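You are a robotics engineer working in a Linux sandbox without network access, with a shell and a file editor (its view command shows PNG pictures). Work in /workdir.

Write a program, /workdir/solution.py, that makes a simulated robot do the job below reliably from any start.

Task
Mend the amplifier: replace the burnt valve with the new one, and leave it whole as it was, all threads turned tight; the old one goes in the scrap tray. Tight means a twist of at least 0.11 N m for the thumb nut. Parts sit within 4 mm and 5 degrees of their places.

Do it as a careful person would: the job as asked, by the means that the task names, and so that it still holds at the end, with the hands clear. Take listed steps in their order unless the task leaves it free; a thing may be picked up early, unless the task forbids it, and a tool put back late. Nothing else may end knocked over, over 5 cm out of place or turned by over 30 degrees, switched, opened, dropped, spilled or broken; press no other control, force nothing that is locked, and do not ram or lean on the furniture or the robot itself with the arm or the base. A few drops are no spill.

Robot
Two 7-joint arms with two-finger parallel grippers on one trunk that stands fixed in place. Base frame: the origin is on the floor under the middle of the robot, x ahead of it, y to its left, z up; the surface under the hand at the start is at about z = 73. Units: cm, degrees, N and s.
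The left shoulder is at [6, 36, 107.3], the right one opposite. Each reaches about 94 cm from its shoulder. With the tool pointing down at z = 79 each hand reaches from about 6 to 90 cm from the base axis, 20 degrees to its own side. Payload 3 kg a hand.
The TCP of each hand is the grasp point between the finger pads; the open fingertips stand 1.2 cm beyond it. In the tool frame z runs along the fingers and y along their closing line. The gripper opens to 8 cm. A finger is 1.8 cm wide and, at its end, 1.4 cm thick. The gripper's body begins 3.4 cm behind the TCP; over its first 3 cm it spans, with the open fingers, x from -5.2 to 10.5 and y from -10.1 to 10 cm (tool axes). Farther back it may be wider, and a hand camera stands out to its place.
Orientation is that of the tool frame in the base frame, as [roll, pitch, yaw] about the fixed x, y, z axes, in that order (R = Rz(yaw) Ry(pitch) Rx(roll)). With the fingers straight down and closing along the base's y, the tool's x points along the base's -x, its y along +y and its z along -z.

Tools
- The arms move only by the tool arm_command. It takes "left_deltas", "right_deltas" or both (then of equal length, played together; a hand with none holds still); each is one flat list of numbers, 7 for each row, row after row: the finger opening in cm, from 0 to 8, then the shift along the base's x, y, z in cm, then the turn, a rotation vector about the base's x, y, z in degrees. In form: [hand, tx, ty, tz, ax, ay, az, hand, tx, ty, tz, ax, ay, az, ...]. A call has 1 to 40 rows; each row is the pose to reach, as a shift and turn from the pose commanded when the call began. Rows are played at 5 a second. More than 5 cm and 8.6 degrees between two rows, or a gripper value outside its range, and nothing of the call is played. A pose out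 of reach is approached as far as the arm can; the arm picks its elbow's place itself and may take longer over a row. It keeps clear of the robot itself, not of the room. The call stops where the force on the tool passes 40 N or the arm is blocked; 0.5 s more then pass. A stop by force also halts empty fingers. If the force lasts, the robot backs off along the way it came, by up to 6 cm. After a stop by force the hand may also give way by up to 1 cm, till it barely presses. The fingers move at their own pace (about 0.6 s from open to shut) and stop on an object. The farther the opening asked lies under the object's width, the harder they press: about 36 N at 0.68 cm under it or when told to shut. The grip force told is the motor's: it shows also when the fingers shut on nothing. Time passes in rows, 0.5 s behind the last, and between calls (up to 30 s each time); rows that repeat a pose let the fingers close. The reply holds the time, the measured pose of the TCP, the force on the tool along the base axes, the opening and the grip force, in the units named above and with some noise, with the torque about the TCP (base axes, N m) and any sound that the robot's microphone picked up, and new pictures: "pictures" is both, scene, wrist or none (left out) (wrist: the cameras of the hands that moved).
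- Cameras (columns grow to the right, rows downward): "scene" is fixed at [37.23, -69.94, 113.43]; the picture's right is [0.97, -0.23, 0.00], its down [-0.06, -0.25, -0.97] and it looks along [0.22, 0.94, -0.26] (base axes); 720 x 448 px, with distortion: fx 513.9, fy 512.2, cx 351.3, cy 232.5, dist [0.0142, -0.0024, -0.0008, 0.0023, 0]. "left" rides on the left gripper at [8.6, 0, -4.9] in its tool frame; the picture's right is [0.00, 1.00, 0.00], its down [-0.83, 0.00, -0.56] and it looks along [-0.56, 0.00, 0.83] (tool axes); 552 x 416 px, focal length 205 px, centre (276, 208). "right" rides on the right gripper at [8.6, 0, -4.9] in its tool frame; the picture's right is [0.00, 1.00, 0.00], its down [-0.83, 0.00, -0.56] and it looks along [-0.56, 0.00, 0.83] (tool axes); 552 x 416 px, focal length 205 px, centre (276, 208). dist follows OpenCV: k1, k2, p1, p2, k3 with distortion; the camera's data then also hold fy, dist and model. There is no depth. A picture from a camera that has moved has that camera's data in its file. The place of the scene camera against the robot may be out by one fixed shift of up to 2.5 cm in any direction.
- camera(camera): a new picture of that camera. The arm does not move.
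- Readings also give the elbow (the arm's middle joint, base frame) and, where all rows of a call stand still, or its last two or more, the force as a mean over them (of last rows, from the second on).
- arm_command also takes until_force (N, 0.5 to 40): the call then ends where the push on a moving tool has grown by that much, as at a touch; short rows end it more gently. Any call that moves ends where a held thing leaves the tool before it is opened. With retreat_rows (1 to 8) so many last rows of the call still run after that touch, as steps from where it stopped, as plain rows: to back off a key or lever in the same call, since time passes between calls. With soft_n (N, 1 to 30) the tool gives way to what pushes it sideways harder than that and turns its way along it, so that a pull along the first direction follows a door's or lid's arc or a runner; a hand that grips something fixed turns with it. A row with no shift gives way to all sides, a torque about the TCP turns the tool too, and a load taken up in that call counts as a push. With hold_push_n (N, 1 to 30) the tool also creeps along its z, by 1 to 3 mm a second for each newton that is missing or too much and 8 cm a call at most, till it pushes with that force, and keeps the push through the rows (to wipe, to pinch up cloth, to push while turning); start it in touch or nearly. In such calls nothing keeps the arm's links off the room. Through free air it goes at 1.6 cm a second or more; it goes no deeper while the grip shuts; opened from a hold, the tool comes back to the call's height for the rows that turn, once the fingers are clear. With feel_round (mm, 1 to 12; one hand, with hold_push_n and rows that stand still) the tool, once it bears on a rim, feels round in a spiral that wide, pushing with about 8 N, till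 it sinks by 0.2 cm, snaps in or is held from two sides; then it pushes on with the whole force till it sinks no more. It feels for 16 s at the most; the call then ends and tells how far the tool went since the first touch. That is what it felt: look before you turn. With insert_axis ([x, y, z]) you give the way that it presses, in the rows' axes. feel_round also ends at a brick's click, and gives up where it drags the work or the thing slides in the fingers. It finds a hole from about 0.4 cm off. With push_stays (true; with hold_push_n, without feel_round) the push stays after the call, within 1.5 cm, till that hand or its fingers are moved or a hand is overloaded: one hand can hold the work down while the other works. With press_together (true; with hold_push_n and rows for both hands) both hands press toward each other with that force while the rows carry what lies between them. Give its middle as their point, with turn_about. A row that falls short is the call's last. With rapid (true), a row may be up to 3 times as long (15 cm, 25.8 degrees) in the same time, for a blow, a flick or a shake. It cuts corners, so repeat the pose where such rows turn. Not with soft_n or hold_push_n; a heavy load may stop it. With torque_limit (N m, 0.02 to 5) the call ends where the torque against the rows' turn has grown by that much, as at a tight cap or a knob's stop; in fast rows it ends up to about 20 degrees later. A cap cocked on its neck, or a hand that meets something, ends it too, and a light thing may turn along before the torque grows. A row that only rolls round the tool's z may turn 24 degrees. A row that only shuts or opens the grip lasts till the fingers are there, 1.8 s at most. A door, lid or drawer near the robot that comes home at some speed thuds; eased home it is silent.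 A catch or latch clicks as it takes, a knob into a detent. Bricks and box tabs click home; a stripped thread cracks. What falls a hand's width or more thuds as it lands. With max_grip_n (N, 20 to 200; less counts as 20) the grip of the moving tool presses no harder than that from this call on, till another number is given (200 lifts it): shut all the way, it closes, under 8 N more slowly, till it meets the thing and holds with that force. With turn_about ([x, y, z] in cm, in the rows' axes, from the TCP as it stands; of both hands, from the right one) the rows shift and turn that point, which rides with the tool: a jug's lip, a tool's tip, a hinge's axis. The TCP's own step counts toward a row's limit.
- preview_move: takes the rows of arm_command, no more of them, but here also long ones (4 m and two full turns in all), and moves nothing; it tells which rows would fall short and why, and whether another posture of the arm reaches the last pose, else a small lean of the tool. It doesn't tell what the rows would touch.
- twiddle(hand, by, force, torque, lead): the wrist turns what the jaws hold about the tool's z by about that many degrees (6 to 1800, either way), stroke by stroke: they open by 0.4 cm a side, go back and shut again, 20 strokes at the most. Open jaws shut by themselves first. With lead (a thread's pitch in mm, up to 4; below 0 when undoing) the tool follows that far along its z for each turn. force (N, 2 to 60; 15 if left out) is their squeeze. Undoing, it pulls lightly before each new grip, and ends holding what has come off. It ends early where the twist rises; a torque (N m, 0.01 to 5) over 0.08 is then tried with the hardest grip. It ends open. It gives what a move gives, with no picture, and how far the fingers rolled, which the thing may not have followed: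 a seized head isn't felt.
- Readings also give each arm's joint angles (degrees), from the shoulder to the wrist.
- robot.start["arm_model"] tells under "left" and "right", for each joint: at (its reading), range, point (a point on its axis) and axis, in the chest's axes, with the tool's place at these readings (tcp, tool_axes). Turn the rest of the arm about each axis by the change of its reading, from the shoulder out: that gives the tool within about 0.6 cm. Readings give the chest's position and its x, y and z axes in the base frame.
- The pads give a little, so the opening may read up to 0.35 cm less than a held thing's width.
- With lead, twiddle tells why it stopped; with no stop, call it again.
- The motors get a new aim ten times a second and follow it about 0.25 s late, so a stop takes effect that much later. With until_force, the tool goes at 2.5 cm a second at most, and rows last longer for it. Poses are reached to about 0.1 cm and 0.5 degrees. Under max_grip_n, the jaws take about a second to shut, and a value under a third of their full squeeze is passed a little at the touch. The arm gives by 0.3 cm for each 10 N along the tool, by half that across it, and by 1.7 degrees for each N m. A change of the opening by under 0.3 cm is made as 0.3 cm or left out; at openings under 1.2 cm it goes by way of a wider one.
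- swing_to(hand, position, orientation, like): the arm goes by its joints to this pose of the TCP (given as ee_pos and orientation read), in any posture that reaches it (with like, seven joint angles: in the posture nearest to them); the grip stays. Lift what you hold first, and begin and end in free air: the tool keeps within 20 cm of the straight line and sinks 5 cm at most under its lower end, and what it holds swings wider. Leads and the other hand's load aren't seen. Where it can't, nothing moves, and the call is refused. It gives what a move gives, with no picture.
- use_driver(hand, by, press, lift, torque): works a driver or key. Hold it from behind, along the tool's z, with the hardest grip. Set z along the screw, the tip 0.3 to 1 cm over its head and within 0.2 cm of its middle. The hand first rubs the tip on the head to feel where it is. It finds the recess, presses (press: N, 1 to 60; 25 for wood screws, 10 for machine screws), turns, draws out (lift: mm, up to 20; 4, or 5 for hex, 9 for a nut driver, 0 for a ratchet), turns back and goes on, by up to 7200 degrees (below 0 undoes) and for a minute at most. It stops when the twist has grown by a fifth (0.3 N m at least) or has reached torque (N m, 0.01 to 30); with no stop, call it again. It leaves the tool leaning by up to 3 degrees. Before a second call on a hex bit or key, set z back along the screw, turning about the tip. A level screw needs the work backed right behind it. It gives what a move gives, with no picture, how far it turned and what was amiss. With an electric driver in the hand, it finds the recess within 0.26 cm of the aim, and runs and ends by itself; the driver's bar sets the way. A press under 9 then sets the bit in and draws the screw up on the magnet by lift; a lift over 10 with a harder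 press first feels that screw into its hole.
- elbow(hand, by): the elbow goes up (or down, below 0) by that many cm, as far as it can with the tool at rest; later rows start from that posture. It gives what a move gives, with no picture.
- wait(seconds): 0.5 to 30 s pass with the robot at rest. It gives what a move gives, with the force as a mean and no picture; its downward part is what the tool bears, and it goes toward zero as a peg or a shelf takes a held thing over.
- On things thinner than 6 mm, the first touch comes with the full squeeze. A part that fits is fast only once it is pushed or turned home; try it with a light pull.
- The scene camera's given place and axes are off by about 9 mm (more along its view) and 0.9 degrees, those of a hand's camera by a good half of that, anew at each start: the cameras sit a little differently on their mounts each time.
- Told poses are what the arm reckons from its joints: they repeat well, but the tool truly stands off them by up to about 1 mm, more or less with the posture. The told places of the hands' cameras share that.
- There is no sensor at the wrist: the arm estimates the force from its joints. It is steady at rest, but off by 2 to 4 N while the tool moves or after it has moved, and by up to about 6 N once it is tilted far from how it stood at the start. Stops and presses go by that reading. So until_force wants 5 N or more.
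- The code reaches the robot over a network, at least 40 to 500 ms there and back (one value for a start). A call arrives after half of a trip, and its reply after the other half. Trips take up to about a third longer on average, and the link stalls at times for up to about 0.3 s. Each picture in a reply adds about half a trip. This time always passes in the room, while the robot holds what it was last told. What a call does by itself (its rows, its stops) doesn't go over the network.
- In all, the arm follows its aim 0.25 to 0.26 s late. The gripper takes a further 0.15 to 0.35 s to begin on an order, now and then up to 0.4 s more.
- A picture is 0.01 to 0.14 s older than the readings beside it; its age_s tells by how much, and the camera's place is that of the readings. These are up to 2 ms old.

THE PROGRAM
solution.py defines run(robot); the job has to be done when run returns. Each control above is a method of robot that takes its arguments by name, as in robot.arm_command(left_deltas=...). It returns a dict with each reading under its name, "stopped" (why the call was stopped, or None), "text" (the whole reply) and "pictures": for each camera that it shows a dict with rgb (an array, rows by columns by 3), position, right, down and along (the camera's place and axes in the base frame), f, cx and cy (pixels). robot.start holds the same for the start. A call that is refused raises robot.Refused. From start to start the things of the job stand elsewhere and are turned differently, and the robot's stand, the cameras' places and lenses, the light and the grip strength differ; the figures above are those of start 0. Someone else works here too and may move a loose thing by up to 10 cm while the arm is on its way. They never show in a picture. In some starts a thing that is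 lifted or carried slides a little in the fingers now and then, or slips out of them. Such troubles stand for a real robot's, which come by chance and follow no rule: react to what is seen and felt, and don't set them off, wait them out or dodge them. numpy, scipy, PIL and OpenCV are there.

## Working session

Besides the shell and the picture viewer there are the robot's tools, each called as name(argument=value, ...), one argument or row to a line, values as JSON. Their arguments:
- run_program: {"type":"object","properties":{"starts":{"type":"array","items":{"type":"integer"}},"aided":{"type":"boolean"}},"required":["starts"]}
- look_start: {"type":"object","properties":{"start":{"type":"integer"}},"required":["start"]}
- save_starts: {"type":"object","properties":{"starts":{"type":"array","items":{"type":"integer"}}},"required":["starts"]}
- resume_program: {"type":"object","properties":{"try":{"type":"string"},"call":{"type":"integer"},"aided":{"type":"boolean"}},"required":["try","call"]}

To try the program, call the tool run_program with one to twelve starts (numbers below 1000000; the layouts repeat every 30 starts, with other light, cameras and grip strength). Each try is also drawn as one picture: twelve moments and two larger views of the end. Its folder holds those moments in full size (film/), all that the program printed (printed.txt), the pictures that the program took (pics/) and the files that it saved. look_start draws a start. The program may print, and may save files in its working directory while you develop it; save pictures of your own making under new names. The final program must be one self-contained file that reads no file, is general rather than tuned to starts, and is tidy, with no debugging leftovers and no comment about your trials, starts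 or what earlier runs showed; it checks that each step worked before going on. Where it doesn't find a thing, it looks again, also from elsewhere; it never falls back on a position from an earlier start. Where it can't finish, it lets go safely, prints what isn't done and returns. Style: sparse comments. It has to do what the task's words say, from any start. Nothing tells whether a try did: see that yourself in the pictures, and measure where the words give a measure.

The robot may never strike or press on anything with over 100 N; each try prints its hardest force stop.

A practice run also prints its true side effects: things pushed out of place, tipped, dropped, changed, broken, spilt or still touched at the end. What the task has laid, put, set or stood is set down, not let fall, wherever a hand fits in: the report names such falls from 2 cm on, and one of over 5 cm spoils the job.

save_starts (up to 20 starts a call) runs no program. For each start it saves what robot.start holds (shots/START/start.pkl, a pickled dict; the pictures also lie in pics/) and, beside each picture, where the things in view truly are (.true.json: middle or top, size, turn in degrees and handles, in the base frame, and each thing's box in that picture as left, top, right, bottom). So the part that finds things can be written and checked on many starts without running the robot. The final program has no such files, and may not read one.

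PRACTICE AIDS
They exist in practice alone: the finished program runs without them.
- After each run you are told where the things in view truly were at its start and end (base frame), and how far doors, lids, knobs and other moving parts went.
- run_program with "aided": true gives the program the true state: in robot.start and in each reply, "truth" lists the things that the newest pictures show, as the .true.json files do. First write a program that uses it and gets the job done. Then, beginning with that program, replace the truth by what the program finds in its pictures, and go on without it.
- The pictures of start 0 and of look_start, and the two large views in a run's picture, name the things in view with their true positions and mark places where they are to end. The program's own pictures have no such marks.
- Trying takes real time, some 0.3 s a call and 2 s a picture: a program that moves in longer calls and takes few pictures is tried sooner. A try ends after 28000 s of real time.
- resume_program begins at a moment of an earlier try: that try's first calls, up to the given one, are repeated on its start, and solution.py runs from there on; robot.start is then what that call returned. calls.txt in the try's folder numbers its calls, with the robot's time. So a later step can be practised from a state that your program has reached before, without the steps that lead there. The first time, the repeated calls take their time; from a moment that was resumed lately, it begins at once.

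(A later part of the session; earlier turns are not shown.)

View /workdir/v/a.png

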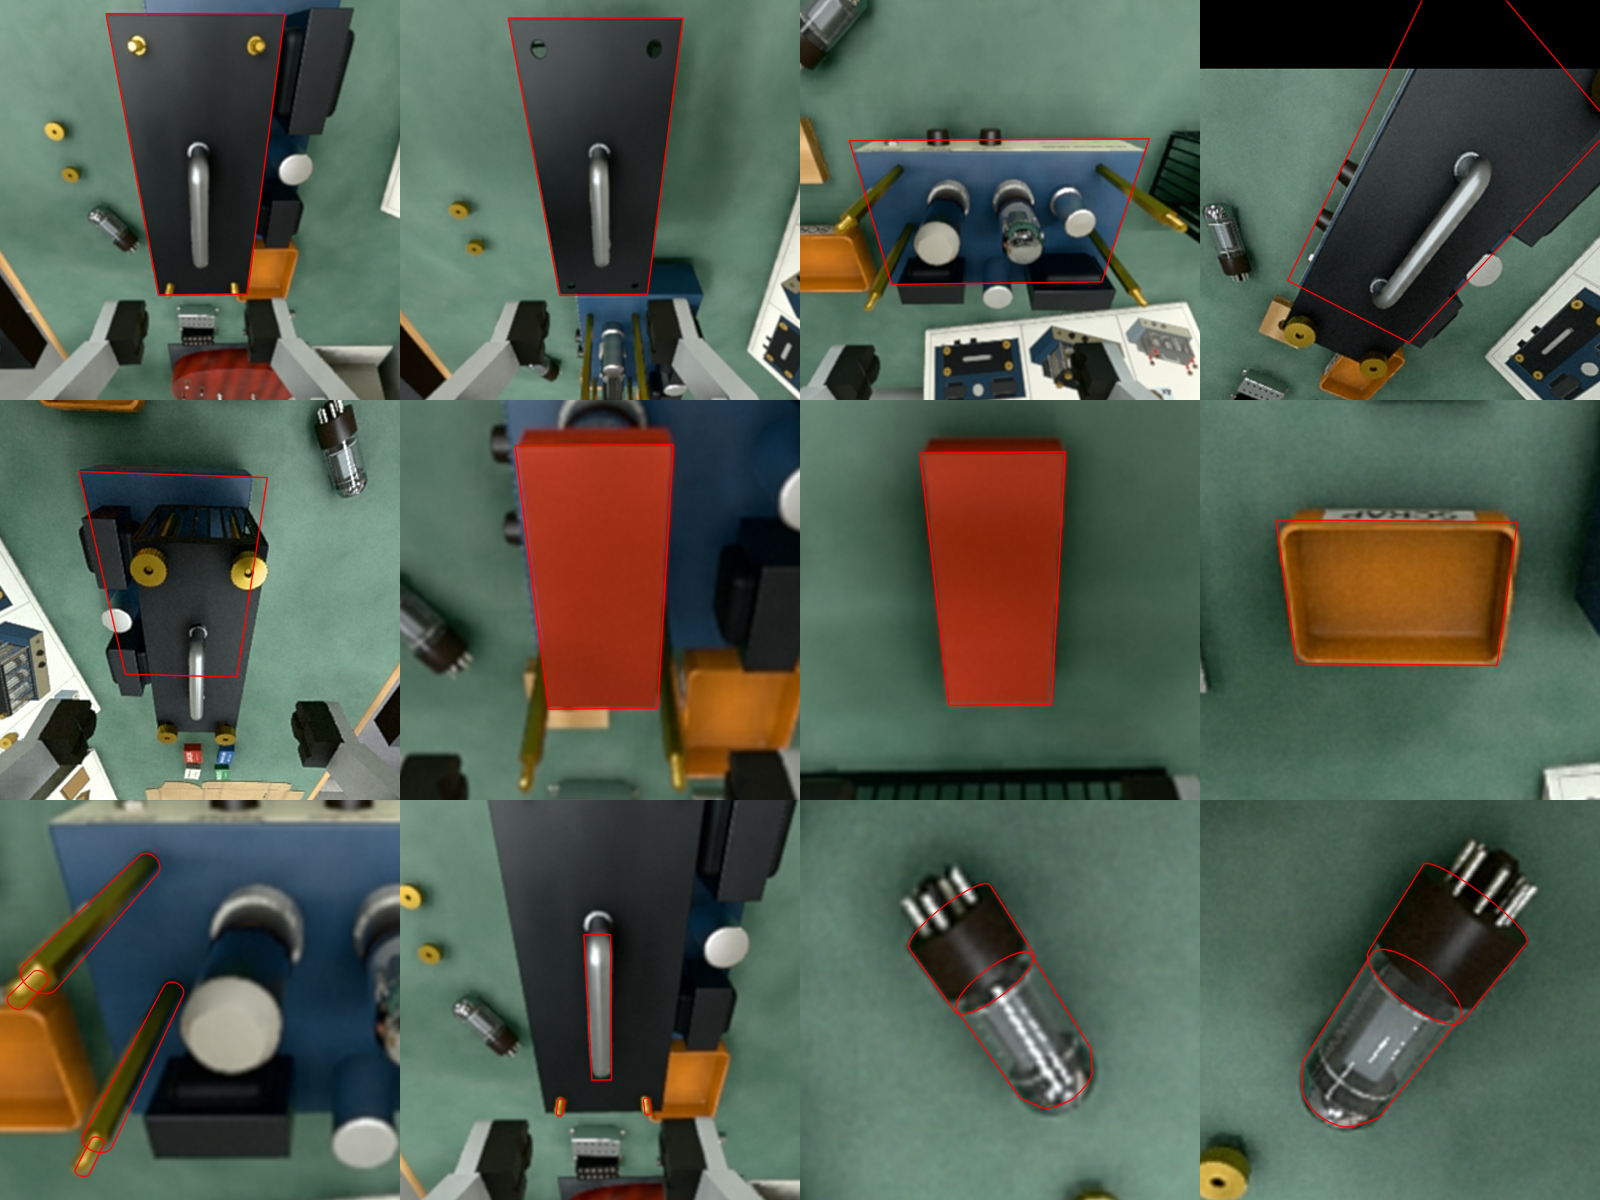

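```bash
cd /workdir; ls; ls src runs; cat src/core.py
```

```text
__pycache__
base.py
crop.py
data.py
e1.py
e2.py
e3.py
e4.py
e5.py
e6.py
e7.py
e8.py
ev.py
mk.sh
mont.py
pics
runs
shots
solution.py
src
start0
t1.py
t2.py
t3.py
tbl.py
tbl2.py
v
runs:
003_start7
004_start0
005_start0
006_start0
007_start0
007_start1
007_start10
007_start19
008_start0
009_start0
010_start0
011_start0
012_start0
013_start0
013_start2
013_start3
013_start4
013_start5
013_start8
014_start0
014_start2
014_start3
014_start8
015_start0
015_start10
015_start19
015_start25

src:
aided.py
core.py
room.py
see.py
"""Replace the amplifier's burnt valve: strip it, swap the valve, rebuild it. Lengths in cm, angles in degrees."""
from itertools import product

import cv2
import numpy as np
from scipy.optimize import least_squares
from scipy.spatial.transform import Rotation

BENCH = 73.0
X, Y, UP = np.eye(3)


class Unfinished(Exception):
    """The job cannot be carried on."""


class Setback(Exception):
    """A step went wrong and may be tried again."""


class Dropped(Setback):
    """What the hand held has left it."""


def spin(axis, degrees):
    return Rotation.from_rotvec(np.radians(degrees) * np.asarray(axis, float)).as_matrix()


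def upright(yaw):
    """Fingers down; at yaw 0 they close along y and the camera is on the robot's side."""
    return spin(UP, yaw) @ np.diag([-1.0, 1.0, -1.0])


def heading(v):
    return float(np.degrees(np.arctan2(v[1], v[0])))


def wrap(angle, period=360):
    return (angle + period / 2) % period - period / 2


def level(point, z):
    return np.array([point[0], point[1], z], float)


def apart(a, b):
    return float(np.hypot(a[0] - b[0], a[1] - b[1]))


class Place:
    """A position and yaw on the bench."""

    def __init__(self, xy, yaw=0.0):
        self.xy, self.yaw = np.array(xy[:2], float), float(yaw)

    def at(self, dx=0.0, dy=0.0, z=0.0):
        return level(self.xy, z) + spin(UP, self.yaw) @ [dx, dy, 0]

    def local(self, points):
        return (np.asarray(points, float) - level(self.xy, 0)) @ spin(UP, self.yaw)


class Arm:
    def __init__(self, robot, side):
        self.robot, self.side = robot, side
        self.sign = 1 if side == "left" else -1
        self.mount = np.zeros(6)
        self.held = None
        self.read(robot.start)
        self.aim, self.aim_rot, self.opening = self.pos, self.rot, min(self.gap, 8.0)

    def read(self, reply):
        self.pos = np.array(reply[self.side + "_ee_pos"], float)
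        self.rot = Rotation.from_euler("xyz", reply[self.side + "_orientation"], degrees=True).as_matrix()
        self.gap = reply[self.side + "_finger_gap"]
        self.force = np.array(reply[self.side + "_wrist_force"], float)
        self.joints = np.array(reply[self.side + "_joint angles"], float)
        return reply

    def bearing(self, pos):
        return heading([pos[0] - 6, pos[1] - 36 * self.sign])

    def wrist(self, pos, yaw):
        """About the last joint's angle for an upright hand."""
        return wrap(self.sign * (yaw - self.bearing(pos)) + 45) - 45

    def easy_yaw(self, pos, yaws):
        return min(yaws, key=lambda yaw: abs(self.wrist(pos, yaw) + 15))

    def play(self, poses, **options):
        rows = []
        for opening, pos, rot in poses:
            turn = Rotation.from_matrix(rot @ self.aim_rot.T).as_rotvec(degrees=True)
            rows += [float(x) for x in (opening, *(pos - self.aim), *turn)]
        reply = self.read(self.robot.arm_command(**{self.side + "_deltas": rows}, pictures="none", **options))
        self.opening, self.aim, self.aim_rot = poses[-1]
        if reply["stopped"] or "hold_push_n" in options:
            self.aim, self.aim_rot = self.pos, self.rot
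        if self.held and (self.gap < self.held - 0.6 or "left the" in (reply["stopped"] or "")):
            self.held = None
            raise Dropped("it slipped out of the fingers")
        return reply

    def path(self, pos, rot, step):
        """Rows to a pose, rolling the way that keeps the wrist within its range."""
        rel = self.aim_rot.T @ rot
        quat = Rotation.from_matrix(rel).as_quat()
        roll = np.degrees(2 * np.arctan2(quat[2], quat[3]))
        wrist = self.joints[6] - self.sign * (self.bearing(pos) - self.bearing(self.pos))
        roll = min(roll + 360.0 * np.arange(-2, 3), key=lambda r: abs(wrist - self.sign * r + 45) + 0.1 * abs(r))
        swing = Rotation.from_matrix(rel @ spin(UP, -roll)).as_rotvec()
        shift, tilt = pos - self.aim, np.degrees(np.linalg.norm(swing))
        per_row = 20 if tilt < 0.01 and np.linalg.norm(shift) < 0.001 else 8
        n = max(1, int(np.ceil(max(np.linalg.norm(shift) / step, np.hypot(tilt, roll) / per_row))))
        return [(self.opening, self.aim + shift * t,
                 self.aim_rot @ Rotation.from_rotvec(swing * t).as_matrix() @ spin(UP, roll * t))
                for t in np.arange(1, n + 1) / n]

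    def move(self, pos=None, rot=None, opening=None, step=4.0, **options):
        """Go straight to a pose; gives the reply of the last call."""
        pos = self.aim if pos is None else np.array(pos, float)
        rot = self.aim_rot if rot is None else rot
        if opening is not None:
            self.opening = opening
        rows = self.path(pos, rot, step)
        while len(rows) > 39:
            reply = self.play(rows[:39], **options)
            if reply["stopped"]:
                return reply
            rows = rows[39:]
        return self.play(rows + rows[-1:], **options)

    def go(self, pos=None, rot=None, opening=None, step=4.0):
        """A move through free air, which has to arrive."""
        reply = self.move(pos, rot, opening, step)
        if reply["stopped"] or np.linalg.norm(self.pos - self.aim) > 1.0:
            self.aim, self.aim_rot = self.pos, self.rot
            raise Setback(f"the {self.side} hand did not arrive: {reply['stopped'] or 'out of reach'}")

    def travel(self, pos, rot, opening=None, over=96.0):
        """Up to a safe height, across, and down."""
        over = max(over, min(pos[2], self.aim[2]))
        if self.aim[2] < over - 0.2:
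            self.go(level(self.aim, over), step=3.0)
        self.go(level(pos, max(over, pos[2])), rot, opening)
        if pos[2] < over:
            self.go(pos, step=3.0)

    def trim(self, pos):
        """Take out the sideways error that a move has left."""
        error = level(np.asarray(pos) - self.pos, 0)
        if np.linalg.norm(error) > 0.03:
            self.go(self.aim + error)

    def touch(self, z, force=7.0, step=0.2):
        """Sink to z or to the first touch; gives the height of the touch, or None."""
        reply = self.move(level(self.aim, z), step=step, until_force=force)
        return self.pos[2] if reply["stopped"] else None

    def grip(self, width, slack=0.35):
        self.play([(max(0.0, width - 1.3), self.aim, self.aim_rot)] * 3)
        if abs(self.gap - width) > slack:
            return False
        self.held = width
        return True

    def release(self, opening):
        self.held = None
        self.play([(opening, self.aim, self.aim_rot)] * 2)

    def picture(self):
        return self.robot.camera(camera=self.side)["pictures"][self.side]

    def rest(self):
        self.travel(np.array([45, 46.0 * self.sign, 108]), upright(0), 8.0)
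```

```bash
cd /workdir; cat src/room.py; cat src/see.py
```

```text
def slab(xs, ys, z):
    """Points spread over a rectangle in the tool's frame."""
    spread = [np.linspace(lo, hi, int((hi - lo) / 0.7) + 2) for lo, hi in (xs, ys)]
    return np.array([(x, y, z) for x, y in product(*spread)])


HAND = np.vstack([slab((-3.1, 3.1), (-10.2, 10.2), -3.4), slab((-3.1, 3.1), (-10.2, 10.2), -9.0),
                  slab((-5.2, -3.1), (-2, 2), -4.5), slab((3.1, 11), (-1.6, 1.6), -4.2),
                  slab((-5.2, 5.2), (-5.2, 5.2), -12.0)])


def fingers(opening):
    one = np.vstack([slab((-0.9, 0.9), (opening / 2, opening / 2 + thick), z)
                     for z, thick in ((1.2, 1.4), (-0.8, 1.5), (-1.8, 2.0), (-2.8, 2.5))])
    return np.vstack([one, one * [1, -1, 1]])


class Block:
    """An upright box that stands on the bench."""

    def __init__(self, place, xs, ys, top):
        self.place, self.top = place, top
        self.mid, self.half = np.mean([xs, ys], 1), np.ptp([xs, ys], axis=1) / 2

    def distance(self, points):
        p = self.place.local(points)
        out = np.column_stack([np.abs(p[:, :2] - self.mid) - self.half, p[:, 2] - self.top])
        return np.linalg.norm(np.maximum(out, 0), axis=1) + np.minimum(out.max(1), 0)


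def ramp(value, low, high):
    return np.clip((value - low) / (high - low), 0, 1)


def circle(radius, z, n=24):
    a = np.linspace(0, 2 * np.pi, n, endpoint=False)
    return np.column_stack([radius * np.cos(a), radius * np.sin(a), np.full(n, float(z))])


def grid(xs, ys, zs):
    return np.array(list(product(xs, ys, zs)), float)


def cylinder(radius, low, high):
    return np.vstack([circle(radius, low), circle(radius, high)])


def border(hx, hy, z):
    """Points along the sides of a rectangle."""
    along = np.linspace(-0.8, 0.8, 4)
    return np.vstack([grid(hx * along, (-hy, hy), [z]), grid((-hx, hx), hy * along, [z])])


class View:
    """A hand camera's picture, balanced on the bench's colour and sorted into colour classes."""

    def __init__(self, picture, mount):
        self.picture = picture
        self.remount(mount)
        rgb = cv2.GaussianBlur(picture["rgb"].astype(np.float32), (0, 0), 0.6)
        hue, sat, _ = cv2.split(cv2.cvtColor(rgb, cv2.COLOR_RGB2HSV))
        green = (hue > 95) & (hue < 190) & (sat > 0.11) & (sat < 0.45)
        if green.mean() > 0.05:
            rgb *= np.float32([104, 132, 116]) / np.median(rgb[green], 0)
        self.rgb = rgb
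        hue, sat, val = cv2.split(cv2.cvtColor(rgb, cv2.COLOR_RGB2HSV))

        def hues(low, high, soft):
            return ramp(np.abs(wrap(hue - (low + high) / 2)), (high - low) / 2 + soft, (high - low) / 2)

        warm = (rgb[..., 0] + 4) / (rgb[..., 1] + 4)
        grey = ramp(rgb[..., 1] - rgb[..., 0], 0.13 * val + 3, 0.07 * val + 2) * ramp(sat, 0.4, 0.25)
        self.classes = {
            "bench": hues(115, 175, 12) * ramp(sat, 0.09, 0.14) * ramp(sat, 0.55, 0.45) * ramp(val, 30, 45),
            "brass": hues(40, 60, 5) * ramp(sat, 0.28, 0.42) * ramp(val, 45, 100),
            "orange": hues(18, 34, 5) * ramp(sat, 0.55, 0.65) * ramp(val, 60, 90),
            "red": hues(-8, 12, 6) * ramp(sat, 0.45, 0.6) * ramp(val, 70, 110),
            "blue": hues(200, 230, 10) * ramp(sat, 0.25, 0.35),
            "brown": ramp(warm, 1.0, 1.12) * ramp(val, 130, 95) * ramp(sat, 0.75, 0.6),
            "dark": ramp(val, 115, 85) * np.maximum(grey, ramp(val, 45, 30)),
            "grey": grey * ramp(val, 45, 70),
            "light": grey * ramp(val, 90, 130),
        }

    def remount(self, mount):
        axes = np.array([self.picture[name] for name in ("right", "down", "along")], float)
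        self.origin = np.array(self.picture["position"]) + mount[:3] @ axes
        self.axes = Rotation.from_rotvec(mount[3:], degrees=True).as_matrix() @ axes

    def project(self, points):
        q = (points - self.origin) @ self.axes.T
        return q[..., :2] / np.maximum(q[..., 2:], 0.5) * self.picture["f"] + [self.picture["cx"] - 0.5, self.picture["cy"] - 0.5]

    def inside(self, pixels, margin=2):
        return ((pixels >= margin) & (pixels <= np.array(self.rgb.shape[1::-1]) - 1 - margin)).all(-1)

    def sample(self, image, pixels):
        flat = pixels.reshape(-1, 2).astype(np.float32)
        rows = np.resize(flat, (len(flat) // 1024 + 1, 1024, 2))
        out = cv2.remap(np.float32(image), rows, None, cv2.INTER_LINEAR)
        return out.reshape(-1, *image.shape[2:])[:len(flat)].reshape(pixels.shape[:-1] + image.shape[2:])

    def shows(self, name, points):
        return self.sample(self.classes[name], self.project(points))


def likeness(views, marks, centres, rot):
    """How well the marks (class, weight, points) of a thing match the views, at most 1, for each centre."""
    total = sum(weight * view.shows(name, centres[:, None] + points @ rot.T).mean(1)
                for view in views for name, weight, points in marks)
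    return total / len(views) / sum(weight for _, weight, _ in marks if weight > 0)


def search(views, marks, centre, radius, step, yaws, tilt=np.eye(3)):
    """The best matching place around a centre, and its likeness."""
    centre, turn = np.array(centre, float), abs(yaws[1] - yaws[0]) if len(yaws) > 1 else 0
    for _ in range(3):
        spread = step * np.arange(-np.ceil(radius / step), np.ceil(radius / step) + 1)
        centres = centre + grid(spread, spread, [0])
        scores = np.array([likeness(views, marks, centres, spin(UP, yaw) @ tilt) for yaw in yaws])
        i, j = np.unravel_index(scores.argmax(), scores.shape)
        centre, yaw = centres[j], yaws[i]
        radius, step, turn = step, step / 2.5, turn / 2.5
        yaws = yaw + turn * np.arange(-2, 3) if turn else [yaw]
    return Place(centre, yaw), float(scores.max())


def outline(view, parts):
    """Samples along the parts' outlines, each as two point numbers and a share between them."""
    samples, first = [], 0
    for part in parts:
        pixels = view.project(part)
        hull = cv2.convexHull(np.float32(pixels), returnPoints=False)[:, 0]
        for a, b in zip(hull, np.roll(hull, -1)):
            n = int(min(np.linalg.norm(pixels[b] - pixels[a]), 400) / 4) + 1
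            samples += [(first + a, first + b, (k + 0.5) / n) for k in range(n)]
        first += len(part)
    a, b, share = np.array(samples).T
    return a.astype(int), b.astype(int), share[:, None]


def fit(view, shape, start, leeway, reaches=(3.0, 2.0, 1.5), colour=None):
    """Adjust the numbers of shape(numbers) till its outlines lie on edges; also gives the share that does."""
    numbers = start = np.array(start, float)
    image = view.rgb if colour is None else 100 * view.classes[colour][..., None].repeat(3, 2)
    for reach in reaches:
        a, b, share = outline(view, shape(numbers))
        pixels = view.project(np.vstack(shape(numbers)))
        side = pixels[b] - pixels[a]
        spots = pixels[a] + share * side
        normals = side[:, ::-1] * [1, -1] / (np.linalg.norm(side, axis=1, keepdims=True) + 1e-9)
        offsets = np.arange(-reach - 0.75, reach + 0.76, 0.125)
        profile = view.sample(image, spots[:, None] + offsets[:, None] * normals[:, None])
        change = profile[:, :-12] - profile[:, 12:]
        strength = np.linalg.norm(change, axis=2) * (1 if colour is None else change[..., 0] > 0)
        best = strength.argmax(1)
        seen = view.inside(spots, reach + 1)
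        weight = ramp(strength.max(1), 6, 25) * seen * (best > 0) * (best < strength.shape[1] - 1)
        edges = spots + offsets[best + 6, None] * normals

        def misses(trial):
            pixels = view.project(np.vstack(shape(trial)))
            off = ((pixels[a] + share * (pixels[b] - pixels[a]) - edges) * normals).sum(1)
            return np.concatenate([weight * off, 0.3 * (trial - start) / leeway])

        solved = least_squares(misses, numbers, loss="cauchy", f_scale=max(0.4, reach / 4), x_scale=leeway)
        numbers = solved.x
    return numbers, float((weight * (np.abs(solved.fun[:len(a)]) < 0.9)).sum() / max(seen.sum(), 8))


def fit_flat(view, parts, place, z, **options):
    """Refine the place of a thing that stands level with its origin at height z."""
    def shape(n):
        return [level(n, z) + part @ spin(UP, n[2]).T for part in parts]
    numbers, share = fit(view, shape, [*place.xy, place.yaw], np.array([0.5, 0.5, 4.0]), **options)
    return Place(numbers, numbers[2]), share
```

```bash
cd /workdir; cat src/aided.py
```

```text
import json
LOG = open('log.txt', 'w'); META = open('meta.jsonl', 'w')
def log(*a): print(*a, file=LOG, flush=True)
NAMES = ('thumb nut', 'valve cage', 'valve', 'burnt valve', 'scrap tray', 'valve holder', 'valve amp')
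class Job:
    def __init__(s, robot):
        s.robot = robot; s.L, s.R = Arm(robot, 'left'), Arm(robot, 'right'); s.n = 0
        s.T = {}; s.note(robot.start); s.parked = []
        s.amp = Place(s.T['valve cage'][0]['centre'])
        log('names', sorted(s.T))
    def note(s, r):
        s.now = {}
        for t in r['truth']: s.now.setdefault(t['name'], []).append(t)
        s.T.update(s.now)
    def look(s, A, tag, *show):
        r = s.robot.camera(camera=A.side); s.note(r); s.n += 1; s.pic = r['pictures'][A.side]
        print(json.dumps(dict(n=s.n, tag=tag, side=A.side, pos=A.pos.tolist(), rot=A.rot.tolist(), gap=A.gap, truth=r['truth'])), file=META, flush=True)
        for name in show:
            for t in s.now.get(name, []):
                d = np.array(t.get('centre', t.get('top'))) - A.pos
                if np.linalg.norm(d) < 9 or name != 'thumb nut' and name != 'valve': log(s.n, tag, name, t.get('centre'), 'tool', (A.rot.T @ d).round(1), 'yaw', t['yaw'], 'tilt', t['tilt'], 'gap', A.gap, 'q', A.joints.round().astype(int))
    def brown(s, p):
        P = s.pic; q = np.array([P['right'], P['down'], P['along']]) @ (p - P['position']); u = (np.array([P['cx'], P['cy']]) + P['f'] * q[:2] / q[2]).round().astype(int)
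        w = P['rgb'][u[1] - 4:u[1] + 5, u[0] - 4:u[0] + 5].reshape(-1, 3).astype(float) + 5
        return np.median(w[:, 0] / w[:, 1])
    def near(s, name, p):
        return min(s.now.get(name) or s.T[name], key=lambda t: np.linalg.norm(np.array(t['centre']) - p))
    def blocks(s, skip=()):
        B = [Block(s.amp, (-5.7, 10.8), (-12.6, 12.6), 79.3), Block(s.amp, (-7.5, -5), (-12.6, 12.6), 77.6), Block(s.amp, (-3.6, 10.8), (-10, 10), 90)]
        if 'valve holder' in s.T:
            h = s.T['valve holder'][0]; B.append(Block(Place(h['centre'], h['yaw']), (-3, 3), (-3, 3), 74.8))
        if 'scrap tray' in s.T:
            h = s.T['scrap tray'][0]; P = Place(h['centre'], h['yaw'])
            B += [Block(P, (-6.25, 6.25), sorted((k * 3.95, k * 4.25)), 76.2) for k in (1, -1)] + [Block(P, sorted((k * 5.95, k * 6.25)), (-4.25, 4.25), 76.2) for k in (1, -1)]
        return B + s.parked
    def clear(s, B, pos, rot, opening):
        pts = np.vstack([HAND, fingers(opening)]) @ rot.T + pos
        return min(min(b.distance(pts).min() for b in B), 3 * (pts[:, 2].min() - BENCH))
    def spot(s, want, radius):
        B = s.blocks(); v = [t for t in s.T['valve'] if t['tilt'] > 10] or [s.lying]
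        s.lying = v[0]
        g = np.array([level(want, 73) + [i, j, 0] for i in range(-10, 11) for j in range(-20, 21)]); g = g[g[:, 0] > 39]
        d = np.min([b.distance(g) for b in B] + [np.linalg.norm(g - level(v[0]['centre'], 73), axis=1) - 6], 0)
        g = g[d > radius]
        return g[np.argmin(np.linalg.norm(g - level(want, 73), axis=1))]
    def calibrate(s, A):
        for dy in (12, 28) if A is s.L else (-8, -24):
            A.travel(s.amp.at(-14, dy, 106), upright(0), 8.0); s.look(A, 'survey')
        m = s.amp.at(0, 6 * A.sign, 98)
        for q in (95, 20, -55, -130):
            A.go(m, upright(A.bearing(m) + A.sign * q)); s.look(A, 'calib')
    def strokes(s, A, axis, way, n, z):
        lo, hi = sorted(A.bearing(axis) + A.sign * q for q in (-130, 100))
        a, b = (lo, hi) if way > 0 else (hi, lo)
        for i in range(n):
            z0, z1 = (np.clip(z + way * 0.08 * 230 / 360 * k, 90.3, 90.82) for k in (i, i + 1))
            t = np.linspace(0, 1, 11)
            rows = [(1.1, level(axis, z0 + (z1 - z0) * u), upright(a + (b - a) * u)) for u in t]; rows += rows[-1:]
            if i < n - 1:
                rows += [(2.8, level(axis, z1), upright(b + (a - b) * u)) for u in t]; rows += rows[-1:]
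            r = A.play(rows)
            if r['stopped'] or 'heard' in r['text']: log('stroke', i, r['stopped'], [l for l in r['text'].split('\n') if 'heard' in l])
        log('strokes', A.pos, A.force, A.joints.round())
    def yaw0(s, A, axis, way):
        lo, hi = sorted(A.bearing(axis) + A.sign * q for q in (-130, 100))
        return lo if way > 0 else hi
    def nut_off(s, A, k):
        n = s.amp.at(*k, 89.5); y = s.yaw0(A, n, 1)
        A.travel(level(n, 96), upright(y), 3.2); s.look(A, 'nut_on', 'thumb nut'); n = np.array(s.near('thumb nut', n)['centre'])
        A.go(level(n, 90.3), opening=2.8, step=1.5); log('err', (A.pos - level(n, 90.3)).round(2))
        s.strokes(A, n, 1, 11, 90.3); A.held = 1.85
        r = A.move(A.aim + 1.5 * UP, step=0.3, until_force=8); log('pull', r['stopped'])
        A.go(level(n, 96)); s.look(A, 'nut_held', 'thumb nut')
        p = s.spot(s.amp.at(-17, k[1] * 1.2 + 8 + k[0]), 3.5)
        A.travel(level(p, 81), upright(0)); s.look(A, 'nut_spot', 'thumb nut')
        A.go(level(p, 75.2), step=2); log('down', A.touch(74.3)); A.release(3.0); A.go(level(p, 81)); s.look(A, 'nut_parked', 'thumb nut')
        s.parked.append(Block(Place(p), (-1, 1), (-1, 1), 74.3)); s.nuts[k] = p
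    def nut_on(s, A, k):
        p = s.nuts[k]
        A.travel(level(p, 81), upright(0), 3.2); s.look(A, 'nut_bench', 'thumb nut'); q = np.array(s.near('thumb nut', level(p, 73.6))['centre'])
        if apart(p, q) > 0.5: log('MOVED nut', p, q); A.go(level(q, 81))
        A.go(level(q, 74.45), step=1.5); log('grip', A.grip(1.85), A.gap)
        A.go(level(q, 81)); s.look(A, 'nut_held', 'thumb nut')
        n = s.amp.at(*k, 89.5); y = s.yaw0(A, n, -1)
        A.travel(level(n, 96), upright(y)); s.look(A, 'stud', 'thumb nut')
        A.go(level(n, 92), step=1.5); s.look(A, 'stud2'); z = A.touch(90.6, step=0.15); log('touch', z, A.pos, A.force)
        if z and z > 91.05:
            r = A.play([(A.opening, A.aim, A.aim_rot)] * 3, hold_push_n=8, feel_round=4); log('feel', r['stopped'], A.pos)
        A.held = None
        s.strokes(A, n, -1, 12, 90.72); A.release(2.8); A.go(level(n, 96)); s.look(A, 'nut_done', 'thumb nut')
    def cage_off(s):
        A = s.L; c = s.amp.at(); A.travel(level(c, 98), upright(-90), 4.0); s.look(A, 'cage_on', 'valve cage')
        A.go(level(c, 91.4), step=1.5); log('grip', A.grip(0.95), A.gap); s.look(A, 'cage_gripped')
        A.go(level(c, 104), step=1.0); s.look(A, 'cage_held', 'valve cage')
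        s.cage = p = s.amp.at(-1, 28); A.go(level(p, 104), step=2.5); s.look(A, 'cage_spot', 'valve cage')
        A.go(level(p, 86), step=2); log('down', A.touch(84.9)); A.release(4); A.go(level(p, 92)); s.look(A, 'cage_parked', 'valve cage')
        s.parked.append(Block(Place(p), (-4, 4), (-10, 10), 86))
    def cage_on(s):
        A = s.L; p = s.cage; A.travel(level(p, 92), upright(-90), 4.0); s.look(A, 'cage_bench', 'valve cage'); t = s.T['valve cage'][0]
        if apart(p, t['centre']) > 0.5: log('MOVED cage')
        p = t['centre']; A.go(level(p, 92), upright(t['yaw'])); A.go(level(p, 85.2), step=1.5); log('grip', A.grip(0.95), A.gap)
        A.go(level(p, 104), step=2); s.look(A, 'cage_held', 'valve cage'); c = s.amp.at()
        A.go(level(c, 104), upright(-90), step=2.5); s.look(A, 'cage_over', 'valve cage')
        log('way', A.touch(93.2, step=0.5)); s.look(A, 'cage_near', 'valve cage'); log('down', A.touch(91.1)); A.release(4); A.go(level(c, 98)); s.look(A, 'cage_done', 'valve cage')
    def damper_off(s):
        A = s.L; c = s.amp.at(0, -1.7); A.travel(level(c, 95), upright(-90), 5.5); s.look(A, 'damper_on'); log(sorted(s.now))
        s.dn = [n for n in s.now if 'damp' in n][0]; s.look(A, 'damper_on', s.dn)
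        A.go(level(c, 87.6), step=1.5); log('grip', A.grip(3.96), A.gap)
        A.go(level(c, 95), step=1.0); s.look(A, 'damper_held', s.dn)
        s.damper = p = s.spot(s.amp.at(-16, 30), 7); A.travel(level(p, 82), upright(0)); s.look(A, 'damper_spot', s.dn)
        A.go(level(p, 75), step=2); log('down', A.touch(73.9)); A.release(5.5); A.go(level(p, 83)); s.look(A, 'damper_parked', s.dn)
        s.parked.append(Block(Place(p), (-5, 5), (-2, 2), 74.5))
    def damper_on(s):
        A = s.L; p = s.damper; A.travel(level(p, 83), upright(0), 5.5); s.look(A, 'damper_bench', s.dn); t = s.T[s.dn][0]
        if apart(p, t['centre']) > 0.5: log('MOVED damper')
        p = t['centre']; A.go(level(p, 83), upright(wrap(t['yaw'], 180))); A.go(level(p, 74.4), step=1.5); log('grip', A.grip(3.96), A.gap)
        A.go(level(p, 83), step=2); s.look(A, 'damper_held', s.dn); c = s.amp.at(0, -1.7)
        A.travel(level(c, 95), upright(-90)); s.look(A, 'damper_over', s.dn)
        A.go(level(c, 89.5), step=1.5); log('down', A.touch(87.3)); A.release(5.5); A.go(level(c, 95)); s.look(A, 'damper_done', s.dn)
    def burnt(s):
        A, S = s.L, s.R; A.travel(s.amp.at(0, -1.7, 96), upright(0), 8.0); s.look(A, 'valves')
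        b = s.amp.at(0, -4.6); A.go(level(b, 96), upright(-90), 4.4); s.look(A, 'burnt', 'burnt valve')
        A.go(level(b, 85.55), step=1.5); log('grip', A.grip(2.9), A.gap)
        A.go(level(b, 88), step=0.3); A.go(level(b, 99), step=2); s.look(A, 'burnt_held', 'burnt valve')
        H = np.array([45, 0, 102.]); A.go(H, upright(0)); s.look(A, 'burnt_held', 'burnt valve')
        side = spin(X, 90) @ upright(90); v = H - 4.4 * UP
        S.go(v - 12 * Y, side, 5.0); s.look(S, 'side12', 'burnt valve'); S.go(v - 5 * Y, step=2); s.look(S, 'side5')
        r = S.move(v, step=0.5, until_force=8); log('in', r['stopped'], S.grip(3.1), S.gap)
        A.release(4.2); A.go(H + 7 * UP, step=1.5); s.look(A, 'top7'); s.look(S, 'side_held', 'burnt valve'); A.go([45, 30, 109])
        S.go(v - 8 * Y); S.go(v - 12 * Y, upright(90)); s.look(S, 'lying_held', 'burnt valve')
        t = s.T['scrap tray'][0]; S.go(level(t['centre'], 96) - 3 * X, upright(0)); s.look(S, 'tray', 'scrap tray'); t = s.T['scrap tray'][0]
        B = s.blocks(); best = None
        for flip, skew, roll, dx, dy, lift in product((0, 180), (0, -10, 10), (0, -10, 10), (0, -1, 1), (0, -0.5, 0.5), (0, 0.6, 1.2)):
            y = t['yaw'] + flip + skew; a = spin(UP, y) @ X
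            p = Place(t['centre'], t['yaw']).at(dx, dy, 75.0 + lift) - 2.05 * a; R = spin(a, roll) @ upright(y)
            c = min(s.clear(B, p, R, 3.8), 0.6) - 0.004 * abs(skew) - 0.008 * abs(roll) - 0.2 * lift - 0.05 * abs(dx) - 0.02 * abs(dy) - 0.005 * max(0, abs(S.wrist(p, y) + 15) - 115)
            if best is None or c > best[0]: best = c, p, R, (flip, skew, roll, dx, dy, lift)
        c, p, R, k = best; log('tray', round(c, 2), k)
        S.travel(p + 8 * UP, R); s.look(S, 'tray_over', 'burnt valve', 'scrap tray'); S.go(p + 3.5 * UP); log('down', S.touch(p[2] - 0.15, step=0.3), p); S.release(3.8); S.go(p + 10 * UP, step=1.5); s.look(S, 'tray_done', 'burnt valve')
    def new(s):
        A, S = s.L, s.R
        for attempt in range(5):
            t = s.lying; c = np.array(t['centre'])
            S.travel(level(c, 96) + 2 * X, upright(0), 8.0); s.look(S, 'find'); S.go(rot=upright(90)); s.look(S, 'find')
            s.lying = t = [t for t in s.T['valve'] if t['tilt'] > 10][0]
            if apart(c, t['centre']) > 0.5: log('MOVED valve', c, t['centre'])
            c = np.array(t['centre']); log(t); h = max((t['yaw'] - 90, t['yaw'] + 90), key=lambda h: s.brown(c - 2.05 * spin(UP, h) @ X)); a = spin(UP, h) @ X; B = s.blocks(); best = None
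            for along, flip, skew, roll in product((-2.05, -1, 0, 1, 2, 3), (0, 180), range(-40, 41, 10), (0, -12, 12)):
                g = (3.3 + 1.8 * abs(np.sin(np.radians(skew)))) / np.cos(np.radians(skew)) + 1.0
                R = spin(UP, skew) @ spin(a, roll) @ upright(h + flip); p = level(c, 74.55) + along * a - R[:, 2] * (0.7 if roll else 0)
                handy = along == -2.05 and flip == 0 and skew == 0 and roll == 0
                v = min(s.clear(B, p, R, g), 0.7) + 0.25 * handy - 0.004 * abs(skew) - 0.015 * abs(roll) - 0.02 * abs(along) - 0.02 * max(0, abs(S.wrist(p, h + flip + skew) + 35) - 140)
                if best is None or v > best[0]: best = v, p, R, g, handy, (along, flip, skew, roll)
            v, p, R, g, handy, k = best; log('grasp', round(v, 2), k, round(s.clear(B, p, R, g), 2))
            S.travel(p + 8 * UP, R, g); s.look(S, 'hover', 'valve')
            t2 = [t for t in s.T['valve'] if t['tilt'] > 10][0]
            if apart(c, t2['centre']) > 0.5: log('MOVED valve late', c, t2['centre']); s.lying = t2; continue
            S.go(p + 3.5 * UP); log('down', S.touch(p[2], step=0.4)); log('grip', S.grip(3.05), S.gap); S.go(p + 8 * UP, step=1.5); s.look(S, 'lying_held', 'valve')
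            if handy: break
            q = s.spot(s.amp.at(-17, -14), 7); y = 180 * (k[1] == 180)
            R = upright(S.easy_yaw(q, [y + 60])) if 0 else upright(60 if not k[1] else -120)
            S.travel(level(q, 76), R); log('down', S.touch(74.4)); S.release(4.4); S.go(level(q, 83)); s.look(S, 'relaid', 'valve')
            s.lying = [t for t in s.T['valve'] if t['tilt'] > 10][0]
        H = np.array([45, 0, 102.]); side = spin(X, 90) @ upright(90); v = H - 4.4 * UP
        S.travel(v - 12 * Y, upright(90)); S.go(v - 6 * Y, side); S.go(v); s.look(S, 'side_held', 'valve')
        A.travel(H + 7 * UP, upright(0), 4.6); s.look(A, 'top7', 'valve'); A.go(H + 3.8 * UP); s.look(A, 'top4')
        log('down', A.touch(H[2], step=0.5), A.grip(2.9), A.gap); S.release(4.6); S.go(v - 5 * Y, step=1.5); s.look(S, 'side5'); S.go(v - 12 * Y); s.look(S, 'side12'); s.look(A, 'new_held', 'valve'); S.rest()
        b = s.amp.at(0, -4.6); A.go(level(b, 100), upright(-90)); s.look(A, 'socket', 'valve'); A.go(level(b, 89), step=1.5); s.look(A, 'socket2', 'valve')
        A.go(level(b, 87.5)); z = A.touch(85.3); log('touch', z, A.force)
        r = A.move(level(A.aim, 84.6), step=0.15, until_force=28); log('press', A.pos, A.force, r['stopped'], [l for l in r['text'].split('\n') if 'heard' in l])
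        A.move(A.pos); A.release(4.4); A.go(level(b, 96), step=1.5); s.look(A, 'new_done', 'valve')
    def run(s):
        s.nuts = {}
        K = {s.R: [(-2.8, -8.8), (2.8, -8.8)], s.L: [(-2.8, 8.8), (2.8, 8.8)]}
        s.L.rest()
        for A in (s.R, s.L):
            s.calibrate(A)
            for k in K[A]: s.nut_off(A, k)
            if A is s.R: A.rest()
        s.cage_off(); s.damper_off(); s.burnt(); s.new(); s.damper_on(); s.cage_on()
        for A in (s.L, s.R):
            for k in K[A]: s.nut_on(A, k)
            A.rest()

def run(robot):
    old = Arm.play
    def play(self, poses, **o):
        try: r = old(self, poses, **o)
        except Dropped: log('DROP', self.pos, self.gap); raise
        if r['stopped']: log('  stop', self.side, r['time_s'], self.pos, r['stopped'][:150])
        return r
    Arm.play = play
    rd = Arm.read
    def read(self, r):
        if 'heard' in r['text'] or 'left the' in (r['stopped'] or ''): log('  heard', r['time_s'], r['stopped'], [l for l in r['text'].split('\n') if 'heard' in l])
        return rd(self, r)
    Arm.read = read
    job = Job(robot)
    try: job.run()
    except Setback as e:
        log('SETBACK', e); print('setback', e); robot.wait(seconds=3)
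        for A in (job.L, job.R): job.look(A, 'fail', *NAMES)
        robot.camera(camera='scene')
```

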